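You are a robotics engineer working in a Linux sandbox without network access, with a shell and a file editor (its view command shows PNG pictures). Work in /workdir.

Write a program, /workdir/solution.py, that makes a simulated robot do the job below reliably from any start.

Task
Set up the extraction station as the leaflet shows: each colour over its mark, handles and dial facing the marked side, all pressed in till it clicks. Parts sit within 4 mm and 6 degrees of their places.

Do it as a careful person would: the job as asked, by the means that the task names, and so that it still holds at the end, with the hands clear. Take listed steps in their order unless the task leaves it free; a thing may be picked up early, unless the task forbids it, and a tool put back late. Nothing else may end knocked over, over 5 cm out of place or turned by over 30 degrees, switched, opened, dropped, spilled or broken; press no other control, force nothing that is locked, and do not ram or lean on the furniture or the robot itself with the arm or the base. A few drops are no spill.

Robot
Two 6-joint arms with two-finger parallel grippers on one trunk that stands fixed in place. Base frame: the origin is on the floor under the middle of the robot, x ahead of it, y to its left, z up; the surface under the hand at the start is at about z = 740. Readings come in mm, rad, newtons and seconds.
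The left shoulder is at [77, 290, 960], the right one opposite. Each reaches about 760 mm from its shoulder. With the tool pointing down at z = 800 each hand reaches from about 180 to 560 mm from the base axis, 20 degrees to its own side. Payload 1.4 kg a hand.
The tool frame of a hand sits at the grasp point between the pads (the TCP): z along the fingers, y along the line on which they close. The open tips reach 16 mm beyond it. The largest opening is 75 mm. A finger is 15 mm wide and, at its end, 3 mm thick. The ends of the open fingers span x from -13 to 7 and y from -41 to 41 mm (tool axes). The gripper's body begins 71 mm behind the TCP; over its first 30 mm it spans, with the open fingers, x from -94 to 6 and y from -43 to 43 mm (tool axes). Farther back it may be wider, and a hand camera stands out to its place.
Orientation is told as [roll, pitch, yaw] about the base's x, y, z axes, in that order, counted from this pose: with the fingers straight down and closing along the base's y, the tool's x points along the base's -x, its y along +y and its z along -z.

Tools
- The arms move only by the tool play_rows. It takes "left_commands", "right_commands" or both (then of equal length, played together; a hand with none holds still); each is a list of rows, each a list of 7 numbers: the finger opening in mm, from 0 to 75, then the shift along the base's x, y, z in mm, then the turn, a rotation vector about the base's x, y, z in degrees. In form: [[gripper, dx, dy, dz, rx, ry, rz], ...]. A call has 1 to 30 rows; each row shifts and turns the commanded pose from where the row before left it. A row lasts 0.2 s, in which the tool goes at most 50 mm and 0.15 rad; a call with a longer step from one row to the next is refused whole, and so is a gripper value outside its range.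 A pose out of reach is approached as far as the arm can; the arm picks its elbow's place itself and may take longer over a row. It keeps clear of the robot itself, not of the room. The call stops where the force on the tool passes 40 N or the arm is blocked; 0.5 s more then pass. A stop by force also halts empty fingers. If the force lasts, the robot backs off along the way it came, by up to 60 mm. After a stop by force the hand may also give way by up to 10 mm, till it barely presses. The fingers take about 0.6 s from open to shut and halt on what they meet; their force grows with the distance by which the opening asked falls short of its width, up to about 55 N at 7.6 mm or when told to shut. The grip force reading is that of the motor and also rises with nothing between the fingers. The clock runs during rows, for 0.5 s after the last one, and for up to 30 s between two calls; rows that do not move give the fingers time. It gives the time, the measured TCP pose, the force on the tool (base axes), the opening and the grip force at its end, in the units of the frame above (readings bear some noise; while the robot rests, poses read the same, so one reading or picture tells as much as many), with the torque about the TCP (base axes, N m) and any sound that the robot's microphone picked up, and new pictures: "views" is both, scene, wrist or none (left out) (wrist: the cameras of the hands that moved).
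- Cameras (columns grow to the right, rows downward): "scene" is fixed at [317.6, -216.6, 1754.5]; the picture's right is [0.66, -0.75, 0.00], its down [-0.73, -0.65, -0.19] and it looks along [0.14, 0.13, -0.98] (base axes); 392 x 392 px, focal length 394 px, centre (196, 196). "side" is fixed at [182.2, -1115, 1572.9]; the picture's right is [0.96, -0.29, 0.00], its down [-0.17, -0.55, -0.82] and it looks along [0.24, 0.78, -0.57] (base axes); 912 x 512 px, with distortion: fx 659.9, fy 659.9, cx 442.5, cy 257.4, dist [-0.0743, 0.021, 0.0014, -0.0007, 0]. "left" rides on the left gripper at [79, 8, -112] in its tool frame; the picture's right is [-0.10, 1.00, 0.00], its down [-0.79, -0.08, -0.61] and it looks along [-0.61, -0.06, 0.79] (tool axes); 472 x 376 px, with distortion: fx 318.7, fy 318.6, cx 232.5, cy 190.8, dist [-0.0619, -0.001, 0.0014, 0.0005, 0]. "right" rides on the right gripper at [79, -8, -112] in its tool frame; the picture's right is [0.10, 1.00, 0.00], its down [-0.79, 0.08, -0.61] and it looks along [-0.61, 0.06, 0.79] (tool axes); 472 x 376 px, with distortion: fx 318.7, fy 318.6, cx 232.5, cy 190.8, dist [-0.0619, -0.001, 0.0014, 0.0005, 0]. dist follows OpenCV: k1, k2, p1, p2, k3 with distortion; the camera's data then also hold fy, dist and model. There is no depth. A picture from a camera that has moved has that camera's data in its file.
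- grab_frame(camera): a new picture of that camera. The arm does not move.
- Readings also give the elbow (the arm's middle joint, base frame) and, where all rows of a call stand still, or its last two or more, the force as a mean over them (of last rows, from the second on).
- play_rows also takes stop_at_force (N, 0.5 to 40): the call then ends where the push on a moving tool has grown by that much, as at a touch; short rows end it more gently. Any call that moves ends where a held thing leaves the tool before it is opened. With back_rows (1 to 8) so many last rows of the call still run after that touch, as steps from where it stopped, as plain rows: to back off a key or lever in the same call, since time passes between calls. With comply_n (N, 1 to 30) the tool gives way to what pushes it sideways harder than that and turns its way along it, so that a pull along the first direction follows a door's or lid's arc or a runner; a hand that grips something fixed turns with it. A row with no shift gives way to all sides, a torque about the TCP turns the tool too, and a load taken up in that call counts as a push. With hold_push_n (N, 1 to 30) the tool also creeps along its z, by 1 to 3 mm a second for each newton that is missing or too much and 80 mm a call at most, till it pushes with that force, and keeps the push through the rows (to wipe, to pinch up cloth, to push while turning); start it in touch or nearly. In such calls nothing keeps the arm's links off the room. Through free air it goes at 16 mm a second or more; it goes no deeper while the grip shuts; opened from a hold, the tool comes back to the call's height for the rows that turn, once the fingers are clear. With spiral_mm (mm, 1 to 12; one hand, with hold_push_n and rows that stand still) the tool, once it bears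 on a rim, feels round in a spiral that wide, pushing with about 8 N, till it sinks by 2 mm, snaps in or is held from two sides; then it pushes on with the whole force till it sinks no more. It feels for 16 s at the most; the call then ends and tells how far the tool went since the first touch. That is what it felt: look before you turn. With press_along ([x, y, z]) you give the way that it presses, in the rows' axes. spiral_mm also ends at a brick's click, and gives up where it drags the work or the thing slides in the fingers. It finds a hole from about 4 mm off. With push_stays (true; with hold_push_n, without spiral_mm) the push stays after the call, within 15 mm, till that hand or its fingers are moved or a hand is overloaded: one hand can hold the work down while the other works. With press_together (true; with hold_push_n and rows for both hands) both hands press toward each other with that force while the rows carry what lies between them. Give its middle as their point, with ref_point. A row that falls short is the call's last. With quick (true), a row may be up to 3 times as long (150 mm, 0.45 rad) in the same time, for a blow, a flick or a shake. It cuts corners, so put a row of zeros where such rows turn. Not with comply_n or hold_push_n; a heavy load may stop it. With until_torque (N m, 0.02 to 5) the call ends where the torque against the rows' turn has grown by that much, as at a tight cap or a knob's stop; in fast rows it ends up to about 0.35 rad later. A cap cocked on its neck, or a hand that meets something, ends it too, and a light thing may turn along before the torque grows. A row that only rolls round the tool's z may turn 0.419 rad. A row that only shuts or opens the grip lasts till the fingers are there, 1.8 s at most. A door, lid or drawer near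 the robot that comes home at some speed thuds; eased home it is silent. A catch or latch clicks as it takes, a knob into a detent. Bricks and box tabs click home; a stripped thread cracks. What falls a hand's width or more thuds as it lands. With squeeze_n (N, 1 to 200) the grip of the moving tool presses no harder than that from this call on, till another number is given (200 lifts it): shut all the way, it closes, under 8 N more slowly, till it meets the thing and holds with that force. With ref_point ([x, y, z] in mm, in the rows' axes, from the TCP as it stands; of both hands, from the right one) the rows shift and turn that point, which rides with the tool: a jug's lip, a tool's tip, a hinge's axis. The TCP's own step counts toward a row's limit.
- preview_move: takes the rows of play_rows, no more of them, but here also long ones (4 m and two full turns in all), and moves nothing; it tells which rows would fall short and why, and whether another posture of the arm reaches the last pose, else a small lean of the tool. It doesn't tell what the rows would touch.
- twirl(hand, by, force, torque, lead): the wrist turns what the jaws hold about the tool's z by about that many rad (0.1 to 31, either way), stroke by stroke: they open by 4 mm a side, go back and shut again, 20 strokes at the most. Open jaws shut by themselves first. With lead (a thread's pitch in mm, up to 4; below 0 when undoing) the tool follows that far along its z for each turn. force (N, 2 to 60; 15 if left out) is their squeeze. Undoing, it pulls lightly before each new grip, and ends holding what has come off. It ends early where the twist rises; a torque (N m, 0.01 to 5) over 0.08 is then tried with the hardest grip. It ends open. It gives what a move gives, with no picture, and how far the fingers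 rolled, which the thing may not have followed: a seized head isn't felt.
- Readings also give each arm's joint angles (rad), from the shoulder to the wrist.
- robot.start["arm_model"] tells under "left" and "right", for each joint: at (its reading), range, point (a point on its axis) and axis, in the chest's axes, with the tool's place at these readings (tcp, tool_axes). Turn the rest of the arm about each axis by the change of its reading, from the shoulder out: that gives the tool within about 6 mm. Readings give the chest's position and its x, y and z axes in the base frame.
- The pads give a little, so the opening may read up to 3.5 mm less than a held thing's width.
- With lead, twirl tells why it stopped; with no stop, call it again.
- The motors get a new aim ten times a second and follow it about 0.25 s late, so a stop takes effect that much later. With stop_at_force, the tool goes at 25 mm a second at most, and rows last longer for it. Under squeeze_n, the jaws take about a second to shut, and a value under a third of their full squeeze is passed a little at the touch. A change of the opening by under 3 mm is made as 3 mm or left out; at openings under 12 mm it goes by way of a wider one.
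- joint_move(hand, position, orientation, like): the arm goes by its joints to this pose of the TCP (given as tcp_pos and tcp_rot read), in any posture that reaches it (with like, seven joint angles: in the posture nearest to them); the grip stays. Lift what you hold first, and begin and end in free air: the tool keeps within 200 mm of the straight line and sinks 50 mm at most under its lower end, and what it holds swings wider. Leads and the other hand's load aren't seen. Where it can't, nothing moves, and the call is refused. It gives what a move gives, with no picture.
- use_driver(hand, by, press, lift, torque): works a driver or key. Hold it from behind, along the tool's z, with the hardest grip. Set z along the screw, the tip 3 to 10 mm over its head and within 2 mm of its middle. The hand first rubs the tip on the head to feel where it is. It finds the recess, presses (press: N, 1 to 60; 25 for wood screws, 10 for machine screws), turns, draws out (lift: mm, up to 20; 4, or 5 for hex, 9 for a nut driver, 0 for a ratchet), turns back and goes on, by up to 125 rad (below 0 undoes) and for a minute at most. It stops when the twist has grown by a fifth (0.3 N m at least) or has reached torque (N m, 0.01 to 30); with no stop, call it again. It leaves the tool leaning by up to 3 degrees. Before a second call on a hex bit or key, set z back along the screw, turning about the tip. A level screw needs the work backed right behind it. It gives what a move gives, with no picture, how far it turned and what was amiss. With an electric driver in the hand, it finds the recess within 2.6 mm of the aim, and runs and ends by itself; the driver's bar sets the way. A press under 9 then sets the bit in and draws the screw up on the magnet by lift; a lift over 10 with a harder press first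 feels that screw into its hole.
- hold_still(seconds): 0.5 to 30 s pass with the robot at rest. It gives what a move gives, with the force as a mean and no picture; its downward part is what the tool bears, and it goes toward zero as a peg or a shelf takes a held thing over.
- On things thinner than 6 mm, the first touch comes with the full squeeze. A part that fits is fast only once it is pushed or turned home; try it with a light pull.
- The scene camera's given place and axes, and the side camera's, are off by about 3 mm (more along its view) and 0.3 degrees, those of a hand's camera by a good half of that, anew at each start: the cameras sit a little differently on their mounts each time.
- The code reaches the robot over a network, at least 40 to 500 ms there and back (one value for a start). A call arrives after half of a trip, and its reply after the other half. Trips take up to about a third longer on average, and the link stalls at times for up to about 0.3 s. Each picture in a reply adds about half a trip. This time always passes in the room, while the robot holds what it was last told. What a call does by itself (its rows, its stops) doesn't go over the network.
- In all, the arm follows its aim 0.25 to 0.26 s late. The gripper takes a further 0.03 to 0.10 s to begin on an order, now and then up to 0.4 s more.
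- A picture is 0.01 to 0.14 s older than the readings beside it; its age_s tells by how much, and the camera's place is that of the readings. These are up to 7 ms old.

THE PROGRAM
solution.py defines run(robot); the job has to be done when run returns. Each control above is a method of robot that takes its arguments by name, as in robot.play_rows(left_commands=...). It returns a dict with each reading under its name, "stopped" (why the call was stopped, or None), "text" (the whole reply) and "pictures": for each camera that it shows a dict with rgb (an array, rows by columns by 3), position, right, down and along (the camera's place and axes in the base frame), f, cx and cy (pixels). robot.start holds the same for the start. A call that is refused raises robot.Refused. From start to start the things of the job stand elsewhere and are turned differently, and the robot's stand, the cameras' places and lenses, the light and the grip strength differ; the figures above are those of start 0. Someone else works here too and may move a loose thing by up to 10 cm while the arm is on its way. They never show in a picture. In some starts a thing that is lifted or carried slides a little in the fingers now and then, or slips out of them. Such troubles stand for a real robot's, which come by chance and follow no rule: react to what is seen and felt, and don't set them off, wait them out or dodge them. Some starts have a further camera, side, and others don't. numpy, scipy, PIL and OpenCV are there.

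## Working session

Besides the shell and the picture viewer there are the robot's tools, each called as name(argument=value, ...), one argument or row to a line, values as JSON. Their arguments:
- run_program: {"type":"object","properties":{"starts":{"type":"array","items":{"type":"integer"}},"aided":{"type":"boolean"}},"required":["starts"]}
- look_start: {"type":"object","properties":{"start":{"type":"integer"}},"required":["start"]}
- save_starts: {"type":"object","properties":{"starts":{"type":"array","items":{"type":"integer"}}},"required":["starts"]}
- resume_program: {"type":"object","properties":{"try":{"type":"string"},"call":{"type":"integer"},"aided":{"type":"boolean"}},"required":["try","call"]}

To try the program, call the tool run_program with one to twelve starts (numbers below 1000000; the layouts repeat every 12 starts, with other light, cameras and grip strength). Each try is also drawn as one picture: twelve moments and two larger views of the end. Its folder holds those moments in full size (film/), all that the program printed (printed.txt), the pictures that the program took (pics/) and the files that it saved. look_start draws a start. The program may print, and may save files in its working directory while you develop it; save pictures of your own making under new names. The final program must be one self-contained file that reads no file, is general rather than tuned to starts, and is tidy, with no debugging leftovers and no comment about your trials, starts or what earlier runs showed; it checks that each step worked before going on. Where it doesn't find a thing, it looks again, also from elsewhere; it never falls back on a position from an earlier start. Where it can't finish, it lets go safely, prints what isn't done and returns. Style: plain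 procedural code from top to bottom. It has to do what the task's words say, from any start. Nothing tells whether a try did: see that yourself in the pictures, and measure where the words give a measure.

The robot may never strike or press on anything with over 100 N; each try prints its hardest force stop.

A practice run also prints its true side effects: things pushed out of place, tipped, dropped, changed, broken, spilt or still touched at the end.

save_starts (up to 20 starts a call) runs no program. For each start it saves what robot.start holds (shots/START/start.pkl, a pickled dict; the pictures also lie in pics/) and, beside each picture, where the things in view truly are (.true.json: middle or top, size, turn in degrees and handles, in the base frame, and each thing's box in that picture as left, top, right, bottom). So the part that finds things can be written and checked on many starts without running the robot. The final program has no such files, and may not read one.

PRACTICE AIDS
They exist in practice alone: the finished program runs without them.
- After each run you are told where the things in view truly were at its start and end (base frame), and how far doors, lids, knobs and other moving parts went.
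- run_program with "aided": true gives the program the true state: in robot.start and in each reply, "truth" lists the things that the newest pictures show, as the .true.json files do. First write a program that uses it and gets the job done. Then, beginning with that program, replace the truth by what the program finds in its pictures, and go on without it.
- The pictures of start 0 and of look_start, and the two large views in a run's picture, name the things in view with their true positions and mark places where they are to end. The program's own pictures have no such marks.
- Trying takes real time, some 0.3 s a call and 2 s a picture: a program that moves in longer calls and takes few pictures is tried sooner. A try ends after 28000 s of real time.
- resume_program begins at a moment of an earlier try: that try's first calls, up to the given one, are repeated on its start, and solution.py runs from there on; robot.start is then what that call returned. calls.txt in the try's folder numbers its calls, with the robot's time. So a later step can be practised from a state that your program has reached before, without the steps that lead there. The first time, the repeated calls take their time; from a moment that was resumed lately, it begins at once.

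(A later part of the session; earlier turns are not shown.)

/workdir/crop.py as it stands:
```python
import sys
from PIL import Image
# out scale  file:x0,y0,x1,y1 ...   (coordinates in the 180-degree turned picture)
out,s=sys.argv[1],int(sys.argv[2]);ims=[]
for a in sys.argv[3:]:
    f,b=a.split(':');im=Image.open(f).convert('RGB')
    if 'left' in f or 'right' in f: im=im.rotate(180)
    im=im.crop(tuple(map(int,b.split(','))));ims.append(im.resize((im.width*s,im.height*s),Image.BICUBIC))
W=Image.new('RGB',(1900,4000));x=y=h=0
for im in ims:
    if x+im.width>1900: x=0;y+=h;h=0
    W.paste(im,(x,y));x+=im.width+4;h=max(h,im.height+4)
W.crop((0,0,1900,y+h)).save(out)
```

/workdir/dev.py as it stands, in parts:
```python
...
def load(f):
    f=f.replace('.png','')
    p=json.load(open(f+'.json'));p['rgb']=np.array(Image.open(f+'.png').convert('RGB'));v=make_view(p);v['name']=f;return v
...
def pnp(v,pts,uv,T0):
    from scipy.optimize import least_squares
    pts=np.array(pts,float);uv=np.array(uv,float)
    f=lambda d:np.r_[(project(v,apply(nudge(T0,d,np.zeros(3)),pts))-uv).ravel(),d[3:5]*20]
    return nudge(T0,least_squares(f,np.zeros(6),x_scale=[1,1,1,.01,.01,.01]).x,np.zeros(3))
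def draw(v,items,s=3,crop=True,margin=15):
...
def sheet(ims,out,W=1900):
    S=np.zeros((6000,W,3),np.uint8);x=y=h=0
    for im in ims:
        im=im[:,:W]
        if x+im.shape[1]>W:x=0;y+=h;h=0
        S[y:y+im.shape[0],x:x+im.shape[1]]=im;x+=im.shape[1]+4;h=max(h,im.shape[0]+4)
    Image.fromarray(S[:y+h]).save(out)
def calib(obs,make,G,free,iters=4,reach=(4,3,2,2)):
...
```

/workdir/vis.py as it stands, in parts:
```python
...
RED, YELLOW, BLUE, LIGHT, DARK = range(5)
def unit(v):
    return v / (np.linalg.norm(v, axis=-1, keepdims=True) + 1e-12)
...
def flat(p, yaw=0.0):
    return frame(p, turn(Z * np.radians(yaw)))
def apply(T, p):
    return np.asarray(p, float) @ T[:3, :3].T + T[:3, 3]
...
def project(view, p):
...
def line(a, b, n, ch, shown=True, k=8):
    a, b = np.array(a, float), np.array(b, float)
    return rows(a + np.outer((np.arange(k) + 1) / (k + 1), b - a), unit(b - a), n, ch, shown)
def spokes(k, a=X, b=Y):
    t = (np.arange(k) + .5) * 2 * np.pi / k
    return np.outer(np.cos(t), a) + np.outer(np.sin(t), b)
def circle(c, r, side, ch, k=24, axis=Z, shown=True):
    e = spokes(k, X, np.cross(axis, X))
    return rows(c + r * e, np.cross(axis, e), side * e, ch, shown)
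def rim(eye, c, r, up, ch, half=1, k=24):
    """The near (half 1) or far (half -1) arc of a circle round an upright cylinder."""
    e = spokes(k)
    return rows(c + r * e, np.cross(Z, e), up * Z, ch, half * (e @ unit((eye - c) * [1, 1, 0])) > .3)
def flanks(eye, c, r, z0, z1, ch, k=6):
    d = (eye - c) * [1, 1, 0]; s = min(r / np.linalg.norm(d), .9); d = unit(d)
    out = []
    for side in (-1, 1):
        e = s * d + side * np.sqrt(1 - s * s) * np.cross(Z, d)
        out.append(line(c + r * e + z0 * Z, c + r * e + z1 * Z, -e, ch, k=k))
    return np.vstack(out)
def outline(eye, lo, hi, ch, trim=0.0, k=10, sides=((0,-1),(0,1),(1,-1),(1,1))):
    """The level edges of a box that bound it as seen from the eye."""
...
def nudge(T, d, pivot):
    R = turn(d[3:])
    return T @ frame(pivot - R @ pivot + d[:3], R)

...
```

View /workdir/v/a.png

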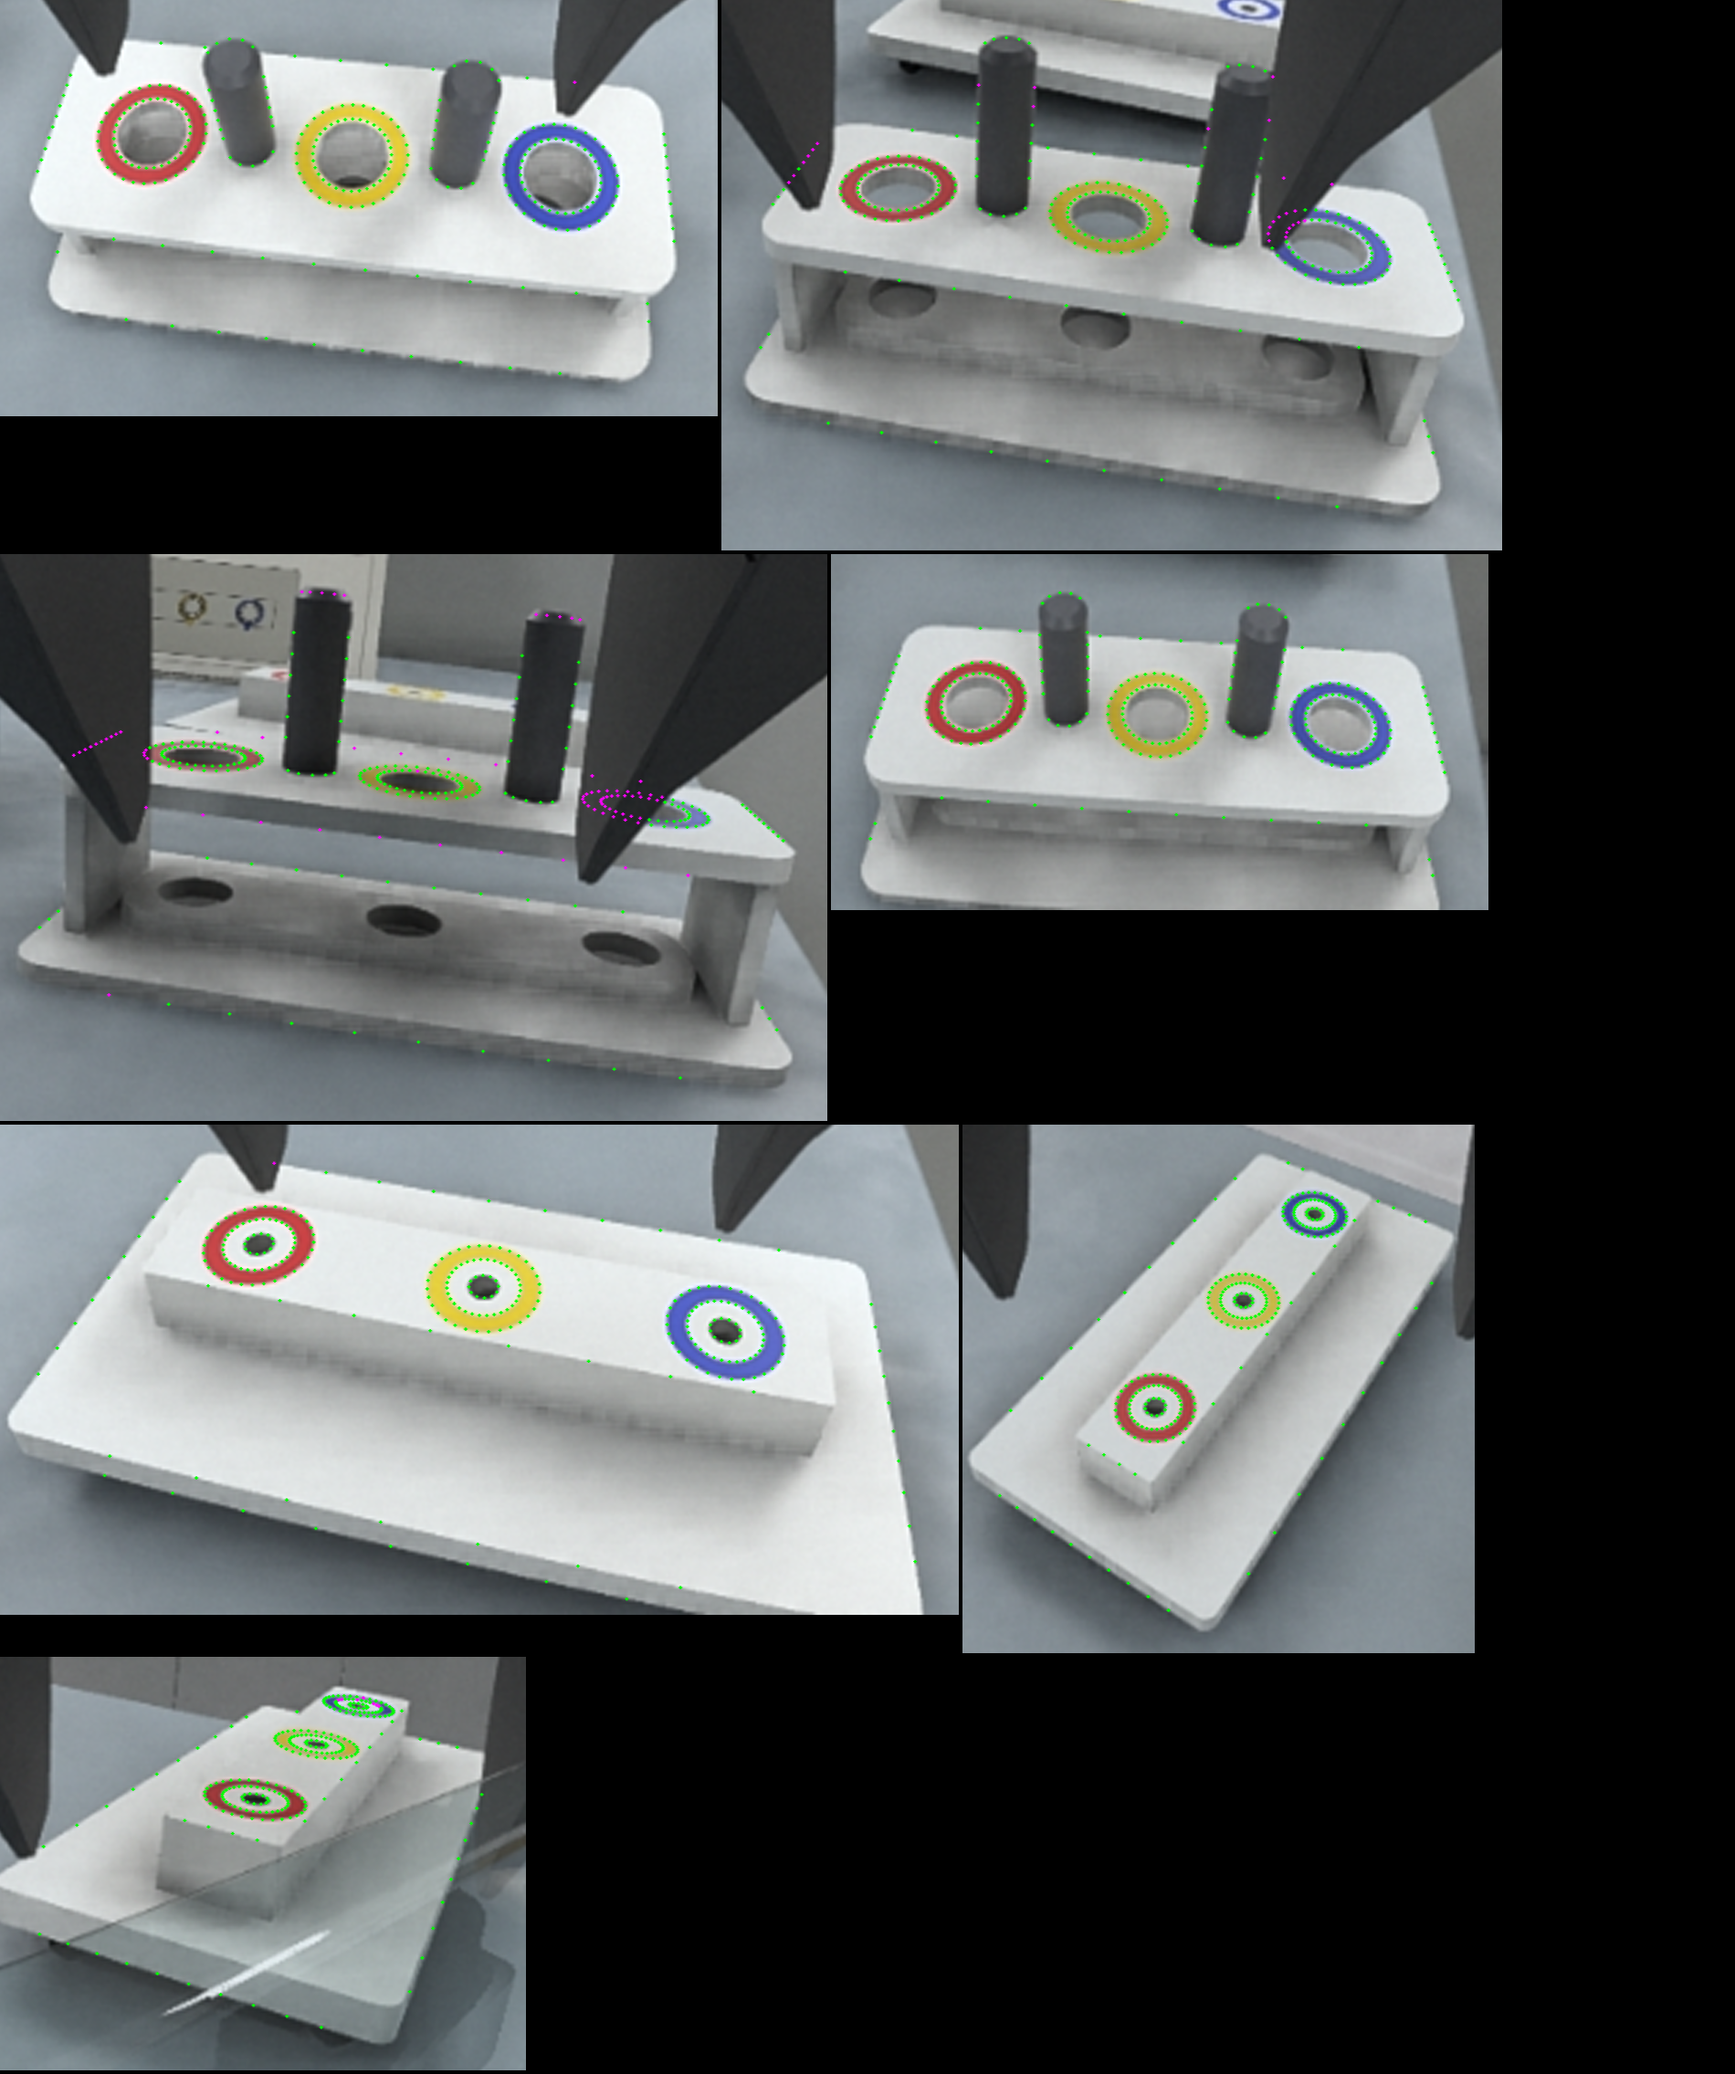

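```bash
cd /workdir; cat > cal2.py <<'E'
from dev import *
from scipy.optimize import least_squares
P='runs/003_start0/pics/%03d_right'
def U(x,y,col,row): return [471-((x-col*613)/1.3),375-((y-row*488)/1.3)]
D={15:((0,0),dict(R=(266,321),Y=(320,355),B=(380,394),P=(516,376),FL=(250,303),FR=(417,410),BL=(296,248),BR=(454,336),fl=(217,241),bl=(293,164),br=(515,270),T=(237,235))),
16:((1,0),dict(R=(810,402),Y=(893,420),B=(980,438),P=(1122,362),FL=(780,386),FR=(1023,434),BL=(816,293),BR=(1028,331),fl=(696,335),fr=(1094,416),T=(733,303))),
18:((2,0),dict(R=(1419,294),Y=(1511,310),B=(1606,328),P=(1743,243),FL=(1383,296),FR=(1652,344))),
19:((0,1),dict(Y=(286,783),B=(386,801),P=(519,725),FL=(147,778),FR=(433,828))),
20:((1,1),dict(R=(751,805),Y=(801,837),B=(860,876),P=(1006,843),FL=(743,797),FR=(906,903),fl=(695,690),fr=(916,804),br=(999,722),T=(741,725))),
22:((2,1),dict(P=(1516,847),FR=(1428,873),BR=(1527,817),br=(1553,704))),
23:((0,2),dict(P=(289,1326),FL=(275,1200),BL=(349,1203),BR=(354,1337),fr=(216,1216),br=(388,1216),T=(315,1151)))}
def pts(x):
    l,w,mz,px,pz,fx,fy,tx,tz,fz=x
    return dict(R=(-48,-w,mz),Y=(0,-w,mz),B=(48,-w,mz),P=(px,0,pz),FL=(-fx,-fy,fz),FR=(fx,-fy,fz),BL=(-fx,fy,fz),BR=(fx,fy,fz),fl=(-l,-w,92),fr=(l,-w,92),bl=(-l,w,92),br=(l,w,92),T=(tx,0,tz))
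V={n:load(P%n) for n in D};T0=flat([518,-137,740],-114)
def res(x):
    p=pts(x[:10]);o=[]
    for k,(n,(cr,d)) in enumerate(D.items()):
        T=nudge(T0,x[10+6*k:][:6],np.zeros(3))
        o+=[project(V[n],apply(T,p[a]))-U(*uv,*cr) for a,uv in d.items()]
    return np.concatenate(o)
r=least_squares(res,np.r_[83,41,15,110,50,73,33,-105,65,2,np.zeros(42)],x_scale='jac')
print(r.x[:10],np.abs(r.fun).mean())
obs=[[V[n],nudge(T0,r.x[10+6*k:][:6],np.zeros(3))] for k,n in enumerate(D)]
pickle.dump([(o[0]['name'],o[1]) for o in obs],open('tank_obs.pkl','wb'))
for v,T in obs: print(T[:3,3],np.degrees(Rotation.from_matrix(T[:3,:3]).as_euler('xyz')))
E
python3 cal2.py; P=runs/003_start0/pics; python3 crop.py v/a.png 4 $P/020_right.png:55,125,330,340 $P/023_right.png:155,85,310,320 $P/016_right.png:55,150,420,355 $P/022_right.png:175,235,260,325
```

```text
[  81.86   41.78   15.32  113.32   50.66   74.3    32.94 -108.47   33.26    0.3 ] 0.5481383096964912
[ 521.38 -141.85  736.83] [   0.82    1.94 -118.1 ]
[ 522.55 -139.33  739.45] [   1.18    1.27 -118.49]
[ 518.74 -137.11  742.4 ] [  -1.16    2.37 -118.35]
[ 517.97 -135.65  745.09] [   0.18    4.07 -117.24]
[ 527.08 -140.59  744.47] [   0.37    2.41 -118.35]
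[ 527.63 -142.72  744.08] [   1.14    1.44 -119.26]
[ 529.38 -136.56  735.51] [   0.16    1.57 -118.03]
```

View /workdir/v/a.png

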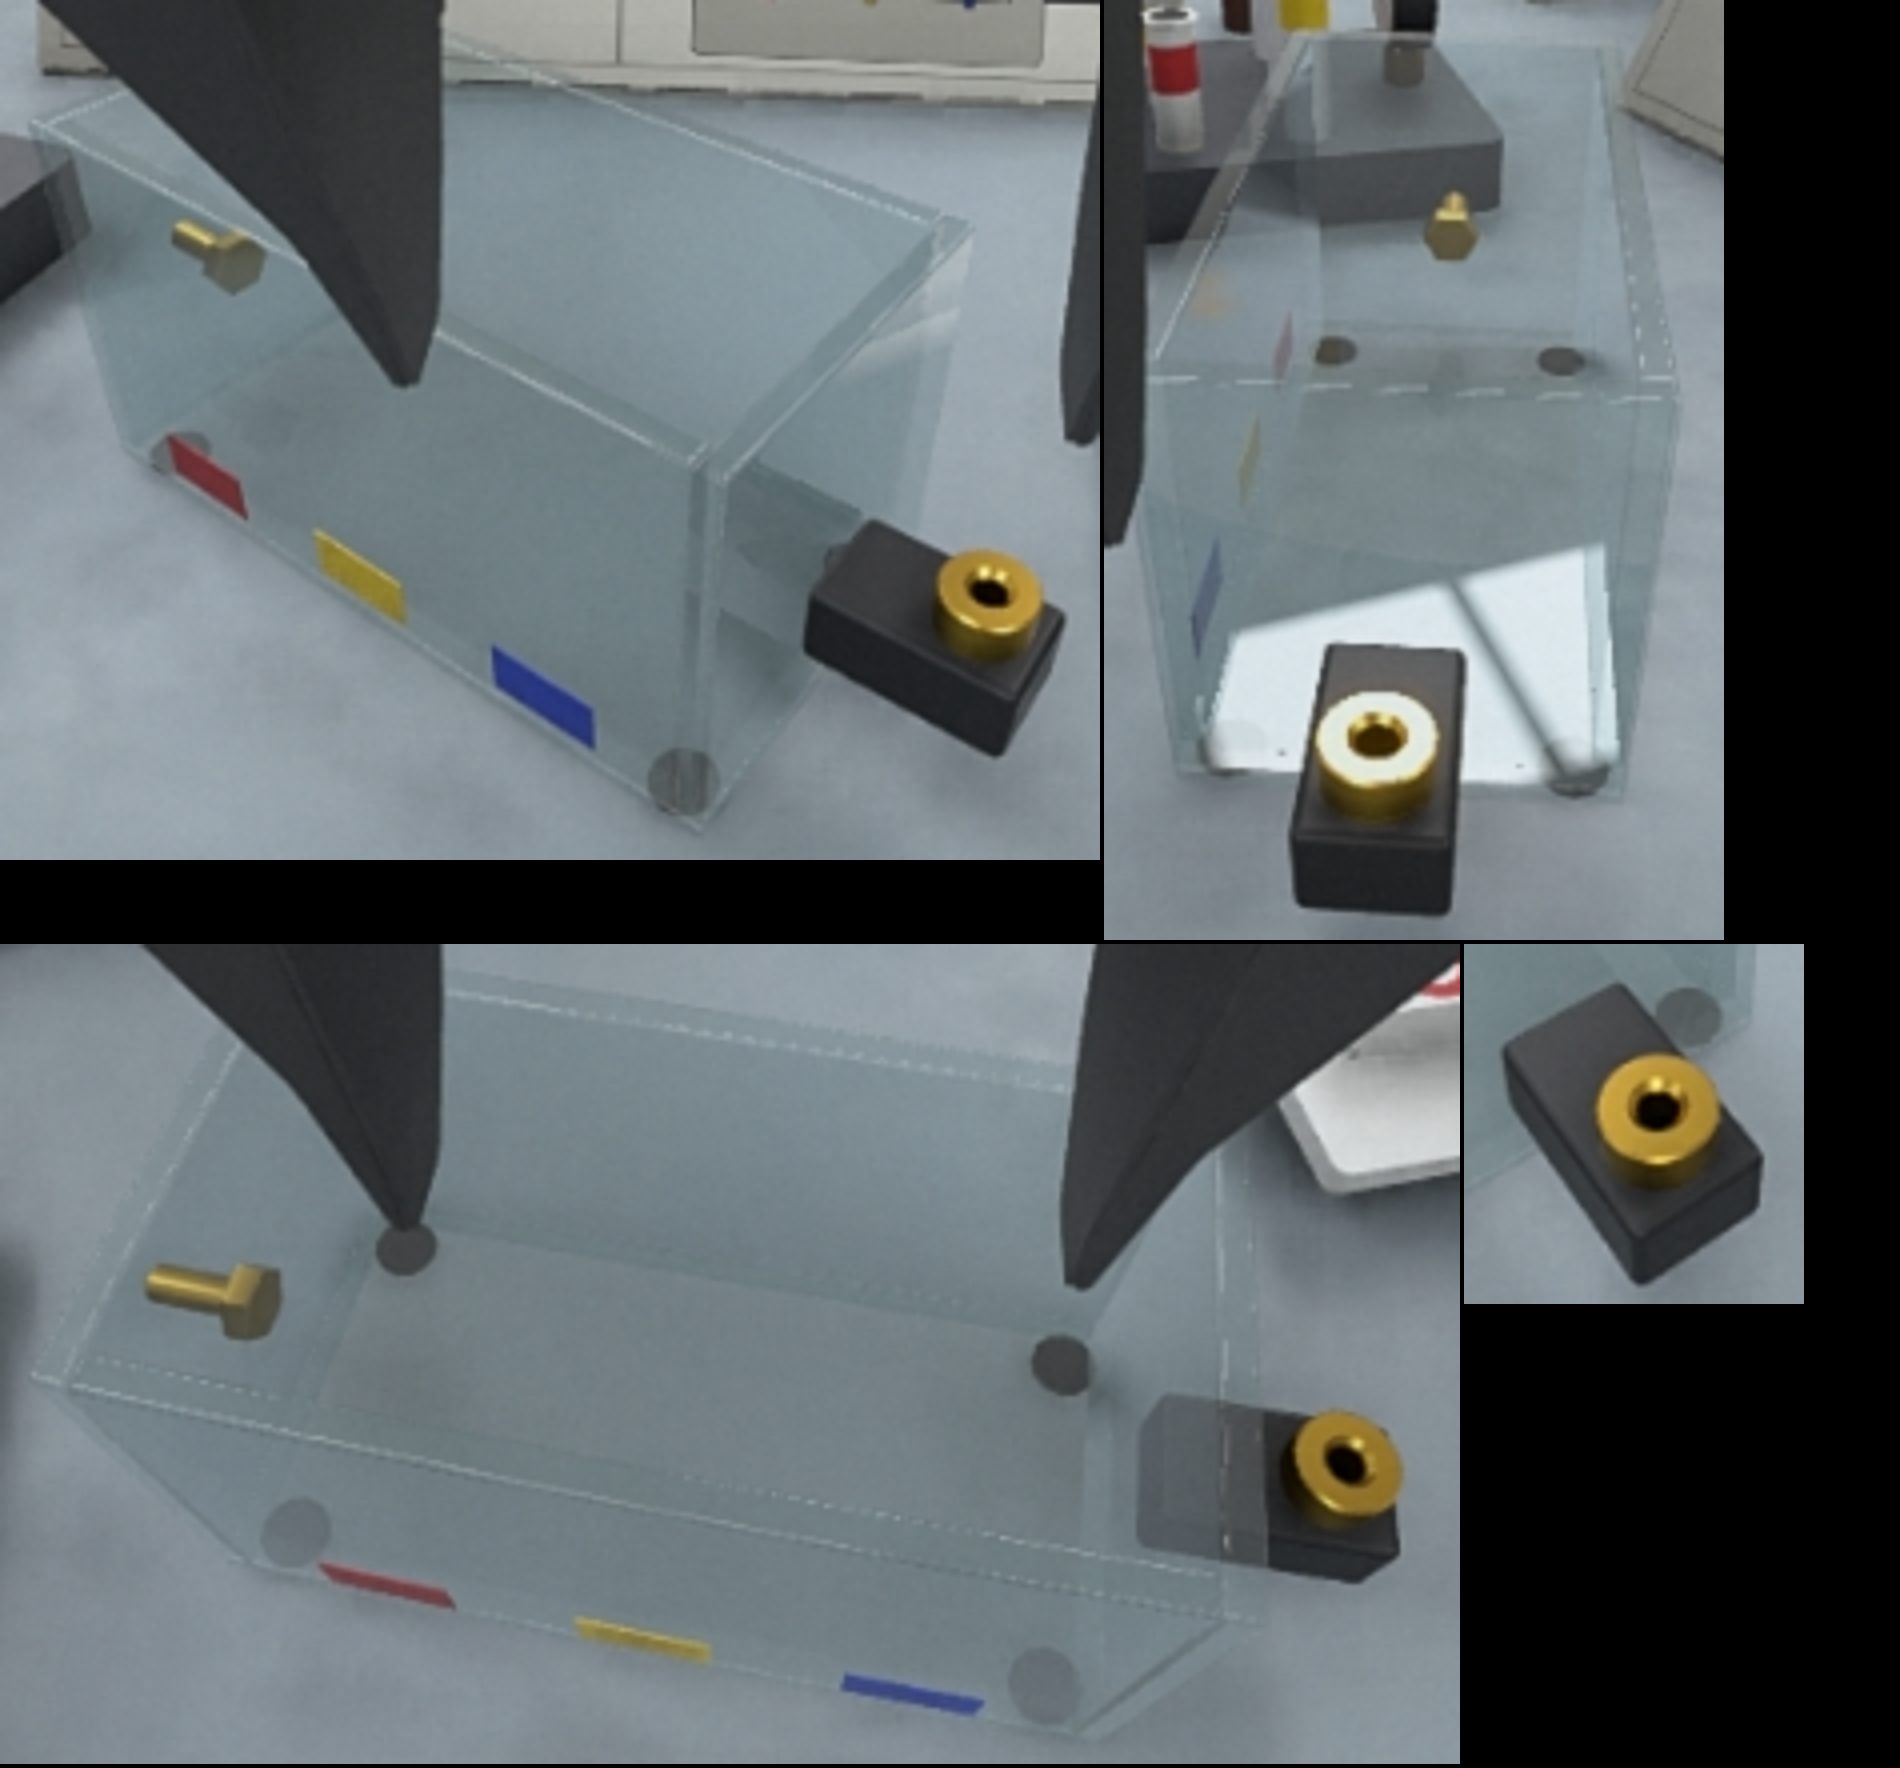

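```bash
cd /workdir; cat > cal3.py <<'E'
from dev import *
def tank(eye,g,rimtoo=True):
    c=[];w=-g['w']
    for i in range(3):
        x0,x1,z0,z1=(i-1)*48-g['mw'],(i-1)*48+g['mw'],g['m0'],g['m1']
        c+=[line((x0,w,z0),(x1,w,z0),Z,i),line((x0,w,z1),(x1,w,z1),-Z,i),line((x0,w,z0),(x0,w,z1),X,i,k=5),line((x1,w,z0),(x1,w,z1),-X,i,k=5)]
    o=np.array([g['px'],0,g['pz']])
    c+=[rim(eye,o,g['pr'],-1,YELLOW,-1),flanks(eye,o*[1,1,0],g['pr'],g['b1'],g['pz'],YELLOW,3),rim(eye,o*[1,1,0]+g['b1']*Z,g['pr'],1,YELLOW)]
    c.append(circle(o-g['hd']*Z,g['hr'],-1,DARK,12,shown=spokes(12)@unit((eye-o)*[1,1,0])<0))
    c.append(outline(eye,(g['bx0'],-g['bw'],g['b0']),(g['bx1'],g['bw'],g['b1']),DARK,2,6))
    for sx in (-1,1):
        for sy in (-1,1): c.append(circle(np.array([sx*g['fx'],sy*g['fy'],g['fz']]),g['fr'],-1,DARK,12))
    e=unit(np.cross(X,eye-[-98,0,g['tz']]))
    for s in (-1,1): c.append(line([g['tx'],0,g['tz']]+s*g['tr']*e,[-90,0,g['tz']]+s*g['tr']*e,-s*e,YELLOW,k=6))
    c.append(line([g['tx'],0,g['tz']]-g['tr']*e,[g['tx'],0,g['tz']]+g['tr']*e,X,YELLOW,abs(eye[0]+108)<80,k=2))
    if rimtoo:
        c.append(outline(eye,(-g['l'],-g['rw'],g['z0']),(g['l'],g['rw'],92),DARK,2,14))
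    return np.vstack(c),[(g['px'],0,g['pr'],g['b1'],g['pz']-3),((g['bx0'],-g['bw'],g['b0']),(g['bx1'],g['bw'],g['b1']))]
G=dict(w=41.8,mw=12,m0=9,m1=21.5,px=113.3,pz=50.7,pr=9,b1=43,b0=23,hd=1.5,hr=3,bx0=83,bx1=125,bw=12,fx=74.3,fy=33,fz=.5,fr=6,tx=-108,tz=33.3,tr=3,l=83,rw=41,z0=2)
obs=[[load(n),T] for n,T in pickle.load(open('tank_obs.pkl','rb'))]
calib(obs,tank,G,[k for k in G if k not in('fz',)],5,(4,3,3,2,2))
for v,T in obs: print(T[:3,3],np.degrees(Rotation.from_matrix(T[:3,:3]).as_euler('xyz')))
sheet([draw(v,[(lambda e:tank(e,G),T)],3) for v,T in [obs[i] for i in (0,1,3,4,5,6)]],'v/a.png')
E
export OMP_NUM_THREADS=1; time python3 cal3.py
cat > cal4.py <<'E'
from dev import *
P='runs/003_start0/pics/%03d_left'
def U(x,y,col,row): return [471-((x-col*613)/1.3),375-((y-row*488)/1.3)]
def stand(eye,g):
    c=[];so=[]
    for x,ct,cc,cs in zip((-44,0,44),(BLUE,RED,YELLOW),(BLUE,YELLOW,RED),(YELLOW,BLUE,RED)):
        o=np.array([x,g['ty'],0.])
        c+=[flanks(eye,o,g['tr'],g['t0'],g['t1'],ct),rim(eye,o+g['t0']*Z,g['tr'],1,ct),rim(eye,o+g['t1']*Z,g['tr'],-1,ct),flanks(eye,o,g['tr2'],28,50,LIGHT),rim(eye,o+26*Z,g['tr2'],1,LIGHT)]
        so.append((x,g['ty'],8.3,26,87))
        o=np.array([x,g['cy'],0.])
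        c+=[flanks(eye,o,g['cr'],g['c0'],g['c1'],cc),rim(eye,o+g['c0']*Z,g['cr'],1,cc),rim(eye,o+g['c1']*Z,g['cr'],-1,cc),circle(o+g['cz']*Z,g['ci'],1,LIGHT,16),rim(eye,o+g['cz']*Z,g['cf'],-1,LIGHT,-1),rim(eye,o+26*Z,g['cr2'],1,LIGHT)]
        so.append((x,g['cy'],7.5,26,67))
        o=np.array([x,g['sy'],0.])
        c+=[flanks(eye,o,g['sr'],g['s0'],g['s1'],cs,4),rim(eye,o+g['s0']*Z,g['sr'],1,cs),rim(eye,o+g['s1']*Z,g['sr'],-1,cs,-1),rim(eye,o+26*Z,g['sr2'],1,LIGHT)]
        lo,hi=o+[-g['hw'],-g['h1'],g['hz0']],o+[g['hw'],-g['h0'],g['hz1']]
        c.append(outline(eye,lo,hi,cs,0.5,3))
        for sx in (0,1):
            for sy in (0,1):
                p=np.array([(lo,hi)[sx][0],(lo,hi)[sy][1],0]);f=((2*sx-1)*(eye[0]-p[0])>0)!=((2*sy-1)*(eye[1]-p[1])>0)
                c.append(line(p+g['hz0']*Z,p+g['hz1']*Z,unit(((lo+hi)/2-p)*[1,1,0]),cs,f,5))
        so+=[(x,g['sy'],7,26,51),(lo,hi)]
    o=np.array([0,g['gy'],g['gz']])
    c+=[circle(o-g['gt']*Y,g['gr'],-1,LIGHT,32,axis=Y),circle(o+g['gt']*Y,g['go'],-1,DARK,32,axis=Y,shown=spokes(32,X,-Z)@unit(eye-o)>.15),circle(o-g['gt']*Y,g['go'],-1,DARK,32,axis=Y,shown=spokes(32,X,-Z)@unit(eye-o)<-.15)]
    c.append(outline(eye,(-g['w'],-g['l'],0),(g['w'],g['l'],26),DARK,8,14))
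    return np.vstack(c),so
G=dict(ty=22,tr=8,tr2=8,t0=63,t1=81,cy=-22,cr=7,cr2=7,c0=46,c1=61,cz=70,ci=6,cf=9,sy=-66,sr=7,sr2=7,s0=43,s1=53,hw=2,h0=10.5,h1=16,hz0=27,hz1=43,gy=66,gz=59,gt=8,gr=18,go=20,w=66,l=88)
obs=[]
def pt(g): return [(-44,-66,53),(0,-66,53),(44,-66,53),(-44,-22,70),(0,-22,70),(44,-22,70),(-44,22,87),(0,22,87),(44,22,87)]
for n,cr,uv in [(1,(0,0),[(231,293),(299,289),(368,285),(231,221),(296,218),(363,215),(232,161),(294,157),(356,153)]),(2,(1,0),[(817,338),(906,325),(995,313),None,(894,236),(977,224),None,(885,157),(962,149)]),(3,(2,0),[(1438,450),(1537,435),(1634,419),(1430,342),(1521,328),(1614,317),None,(1511,238),(1595,228)]),(4,(0,1),[None,(293,741),(383,728),None,(285,674),(361,664),None,(277,620),(345,610)]),(7,(2,1),[(1441,883),(1541,868),(1637,852),(1446,800),(1528,788),(1610,777),(1448,738),(1521,729),(1591,720)]),(10,(1,2),[(1037,1350),(1062,1286),(1080,1239),(947,1294),(981,1241),(1009,1199),(863,1243),(908,1199),(944,1163)]),(11,(2,2),[(1635,1287),None,(1630,1215),(1546,1257),(1555,1219),(1563,1192),(1455,1224),(1480,1194),(1498,1170)])]:
    v=load(P%n);k=[i for i,u in enumerate(uv) if u]
    obs.append([v,pnp(v,[pt(G)[i] for i in k],[U(*uv[i],*cr) for i in k],flat([524,92,740],-96))])
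calib(obs,stand,G,[k for k in G if k not in('cy',)],5,(5,4,3,2,2))
for v,T in obs: print(T[:3,3],np.degrees(Rotation.from_matrix(T[:3,:3]).as_euler('xyz')))
sheet([draw(v,[(lambda e:stand(e,G),T)],4,margin=5) for v,T in [obs[i] for i in (1,5)]],'v/b.png',2200)
E
time python3 cal4.py
```

```text
{'w': 42.22, 'mw': 12.13, 'm0': 9.43, 'm1': 22.02, 'px': 112.97, 'pz': 50.62, 'pr': 8.54, 'b1': 41.51, 'b0': 24.23, 'hd': 1.71, 'hr': 3.3, 'bx0': 84.69, 'bx1': 124.39, 'bw': 11.46, 'fx': 73.98, 'fy': 32.98, 'fz': 0.5, 'fr': 6.94, 'tx': -108.27, 'tz': 32.31, 'tr': 3.64, 'l': 83.71, 'rw': 40.96, 'z0': 1.13} mad 0.12846354417096423
[ 519.74 -141.82  740.45] [   0.72    1.08 -118.57]
[ 522.19 -139.44  739.57] [   0.9     0.86 -118.6 ]
[ 519.52 -137.47  743.38] [   1.11    2.43 -118.28]
[ 518.41 -136.42  744.97] [   1.06    3.85 -117.85]
[ 526.17 -140.97  745.26] [  -0.09    2.18 -118.49]
[ 527.43 -141.65  742.35] [   0.77    1.14 -118.6 ]
[ 524.98 -144.07  742.58] [  -0.03    0.4  -118.48]
{'ty': 21.83, 'tr': 8.11, 'tr2': 8.13, 't0': 64.44, 't1': 81.98, 'cy': -22.0, 'cr': 7.79, 'cr2': 8.1, 'c0': 46.3, 'c1': 61.9, 'cz': 69.97, 'ci': 6.4, 'cf': 9.27, 'sy': -65.92, 'sr': 6.89, 'sr2': 6.9, 's0': 44.57, 's1': 52.65, 'hw': 2.08, 'h0': 10.17, 'h1': 15.83, 'hz0': 27.39, 'hz1': 44.48, 'gy': 65.58, 'gz': 59.06, 'gt': 7.8, 'gr': 17.95, 'go': 19.82, 'w': 65.95, 'l': 88.02} mad 0.12040424768466162
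[514.79  94.93 735.42] [ -2.6   -2.27 -93.48]
[516.51  94.73 737.3 ] [ -2.47  -2.26 -93.49]
[506.08  96.75 731.82] [ -4.25  -1.66 -93.5 ]
[517.45  92.83 732.87] [ -2.44  -2.78 -94.53]
[518.57  90.96 732.26] [ -2.33  -3.04 -94.83]
[518.34  92.63 740.07] [ -2.77  -2.73 -94.18]
[520.57  93.61 742.45] [ -2.77  -2.67 -94.14]
real	0m37.020s
user	0m36.740s
sys	0m0.244s

real	1m36.855s
user	1m36.622s
sys	0m0.204s
```

View /workdir/v/b.png

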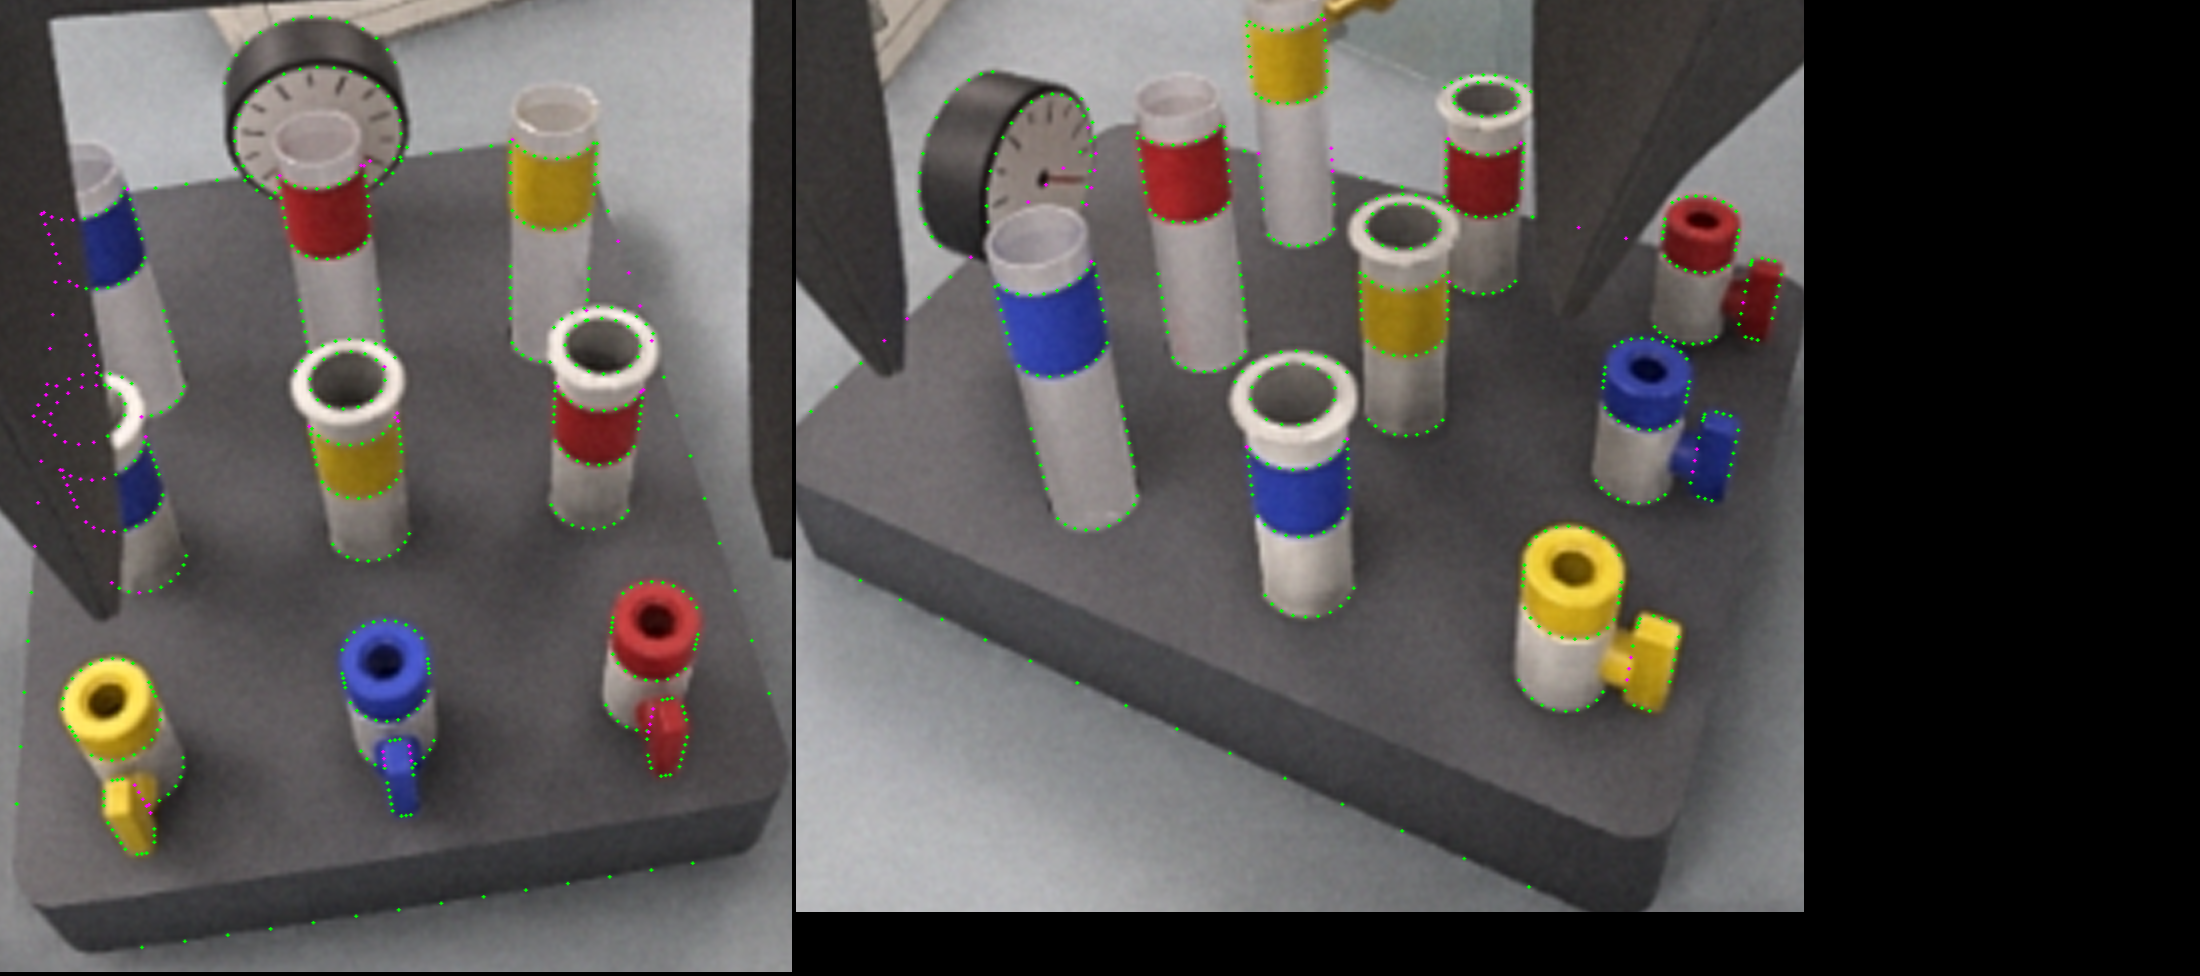

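```bash
cd /workdir
P=runs/003_start0/pics; python3 - <<'E'
import numpy as np,cv2
from PIL import Image,ImageDraw
im=np.array(Image.open('/workdir/runs/003_start0/pics/031_right.png').convert('RGB').rotate(180))
im=(255*(im/255.)**0.55).astype(np.uint8)[:250]
im=Image.fromarray(im).resize((472*4,1000),Image.BICUBIC);d=ImageDraw.Draw(im)
for x in range(0,472,25): d.line([(x*4,0),(x*4,10)],fill='red');d.text((x*4,10),str(x),fill='red')
im.save('/workdir/v/a.png')
E
```

```text
(no output)
```

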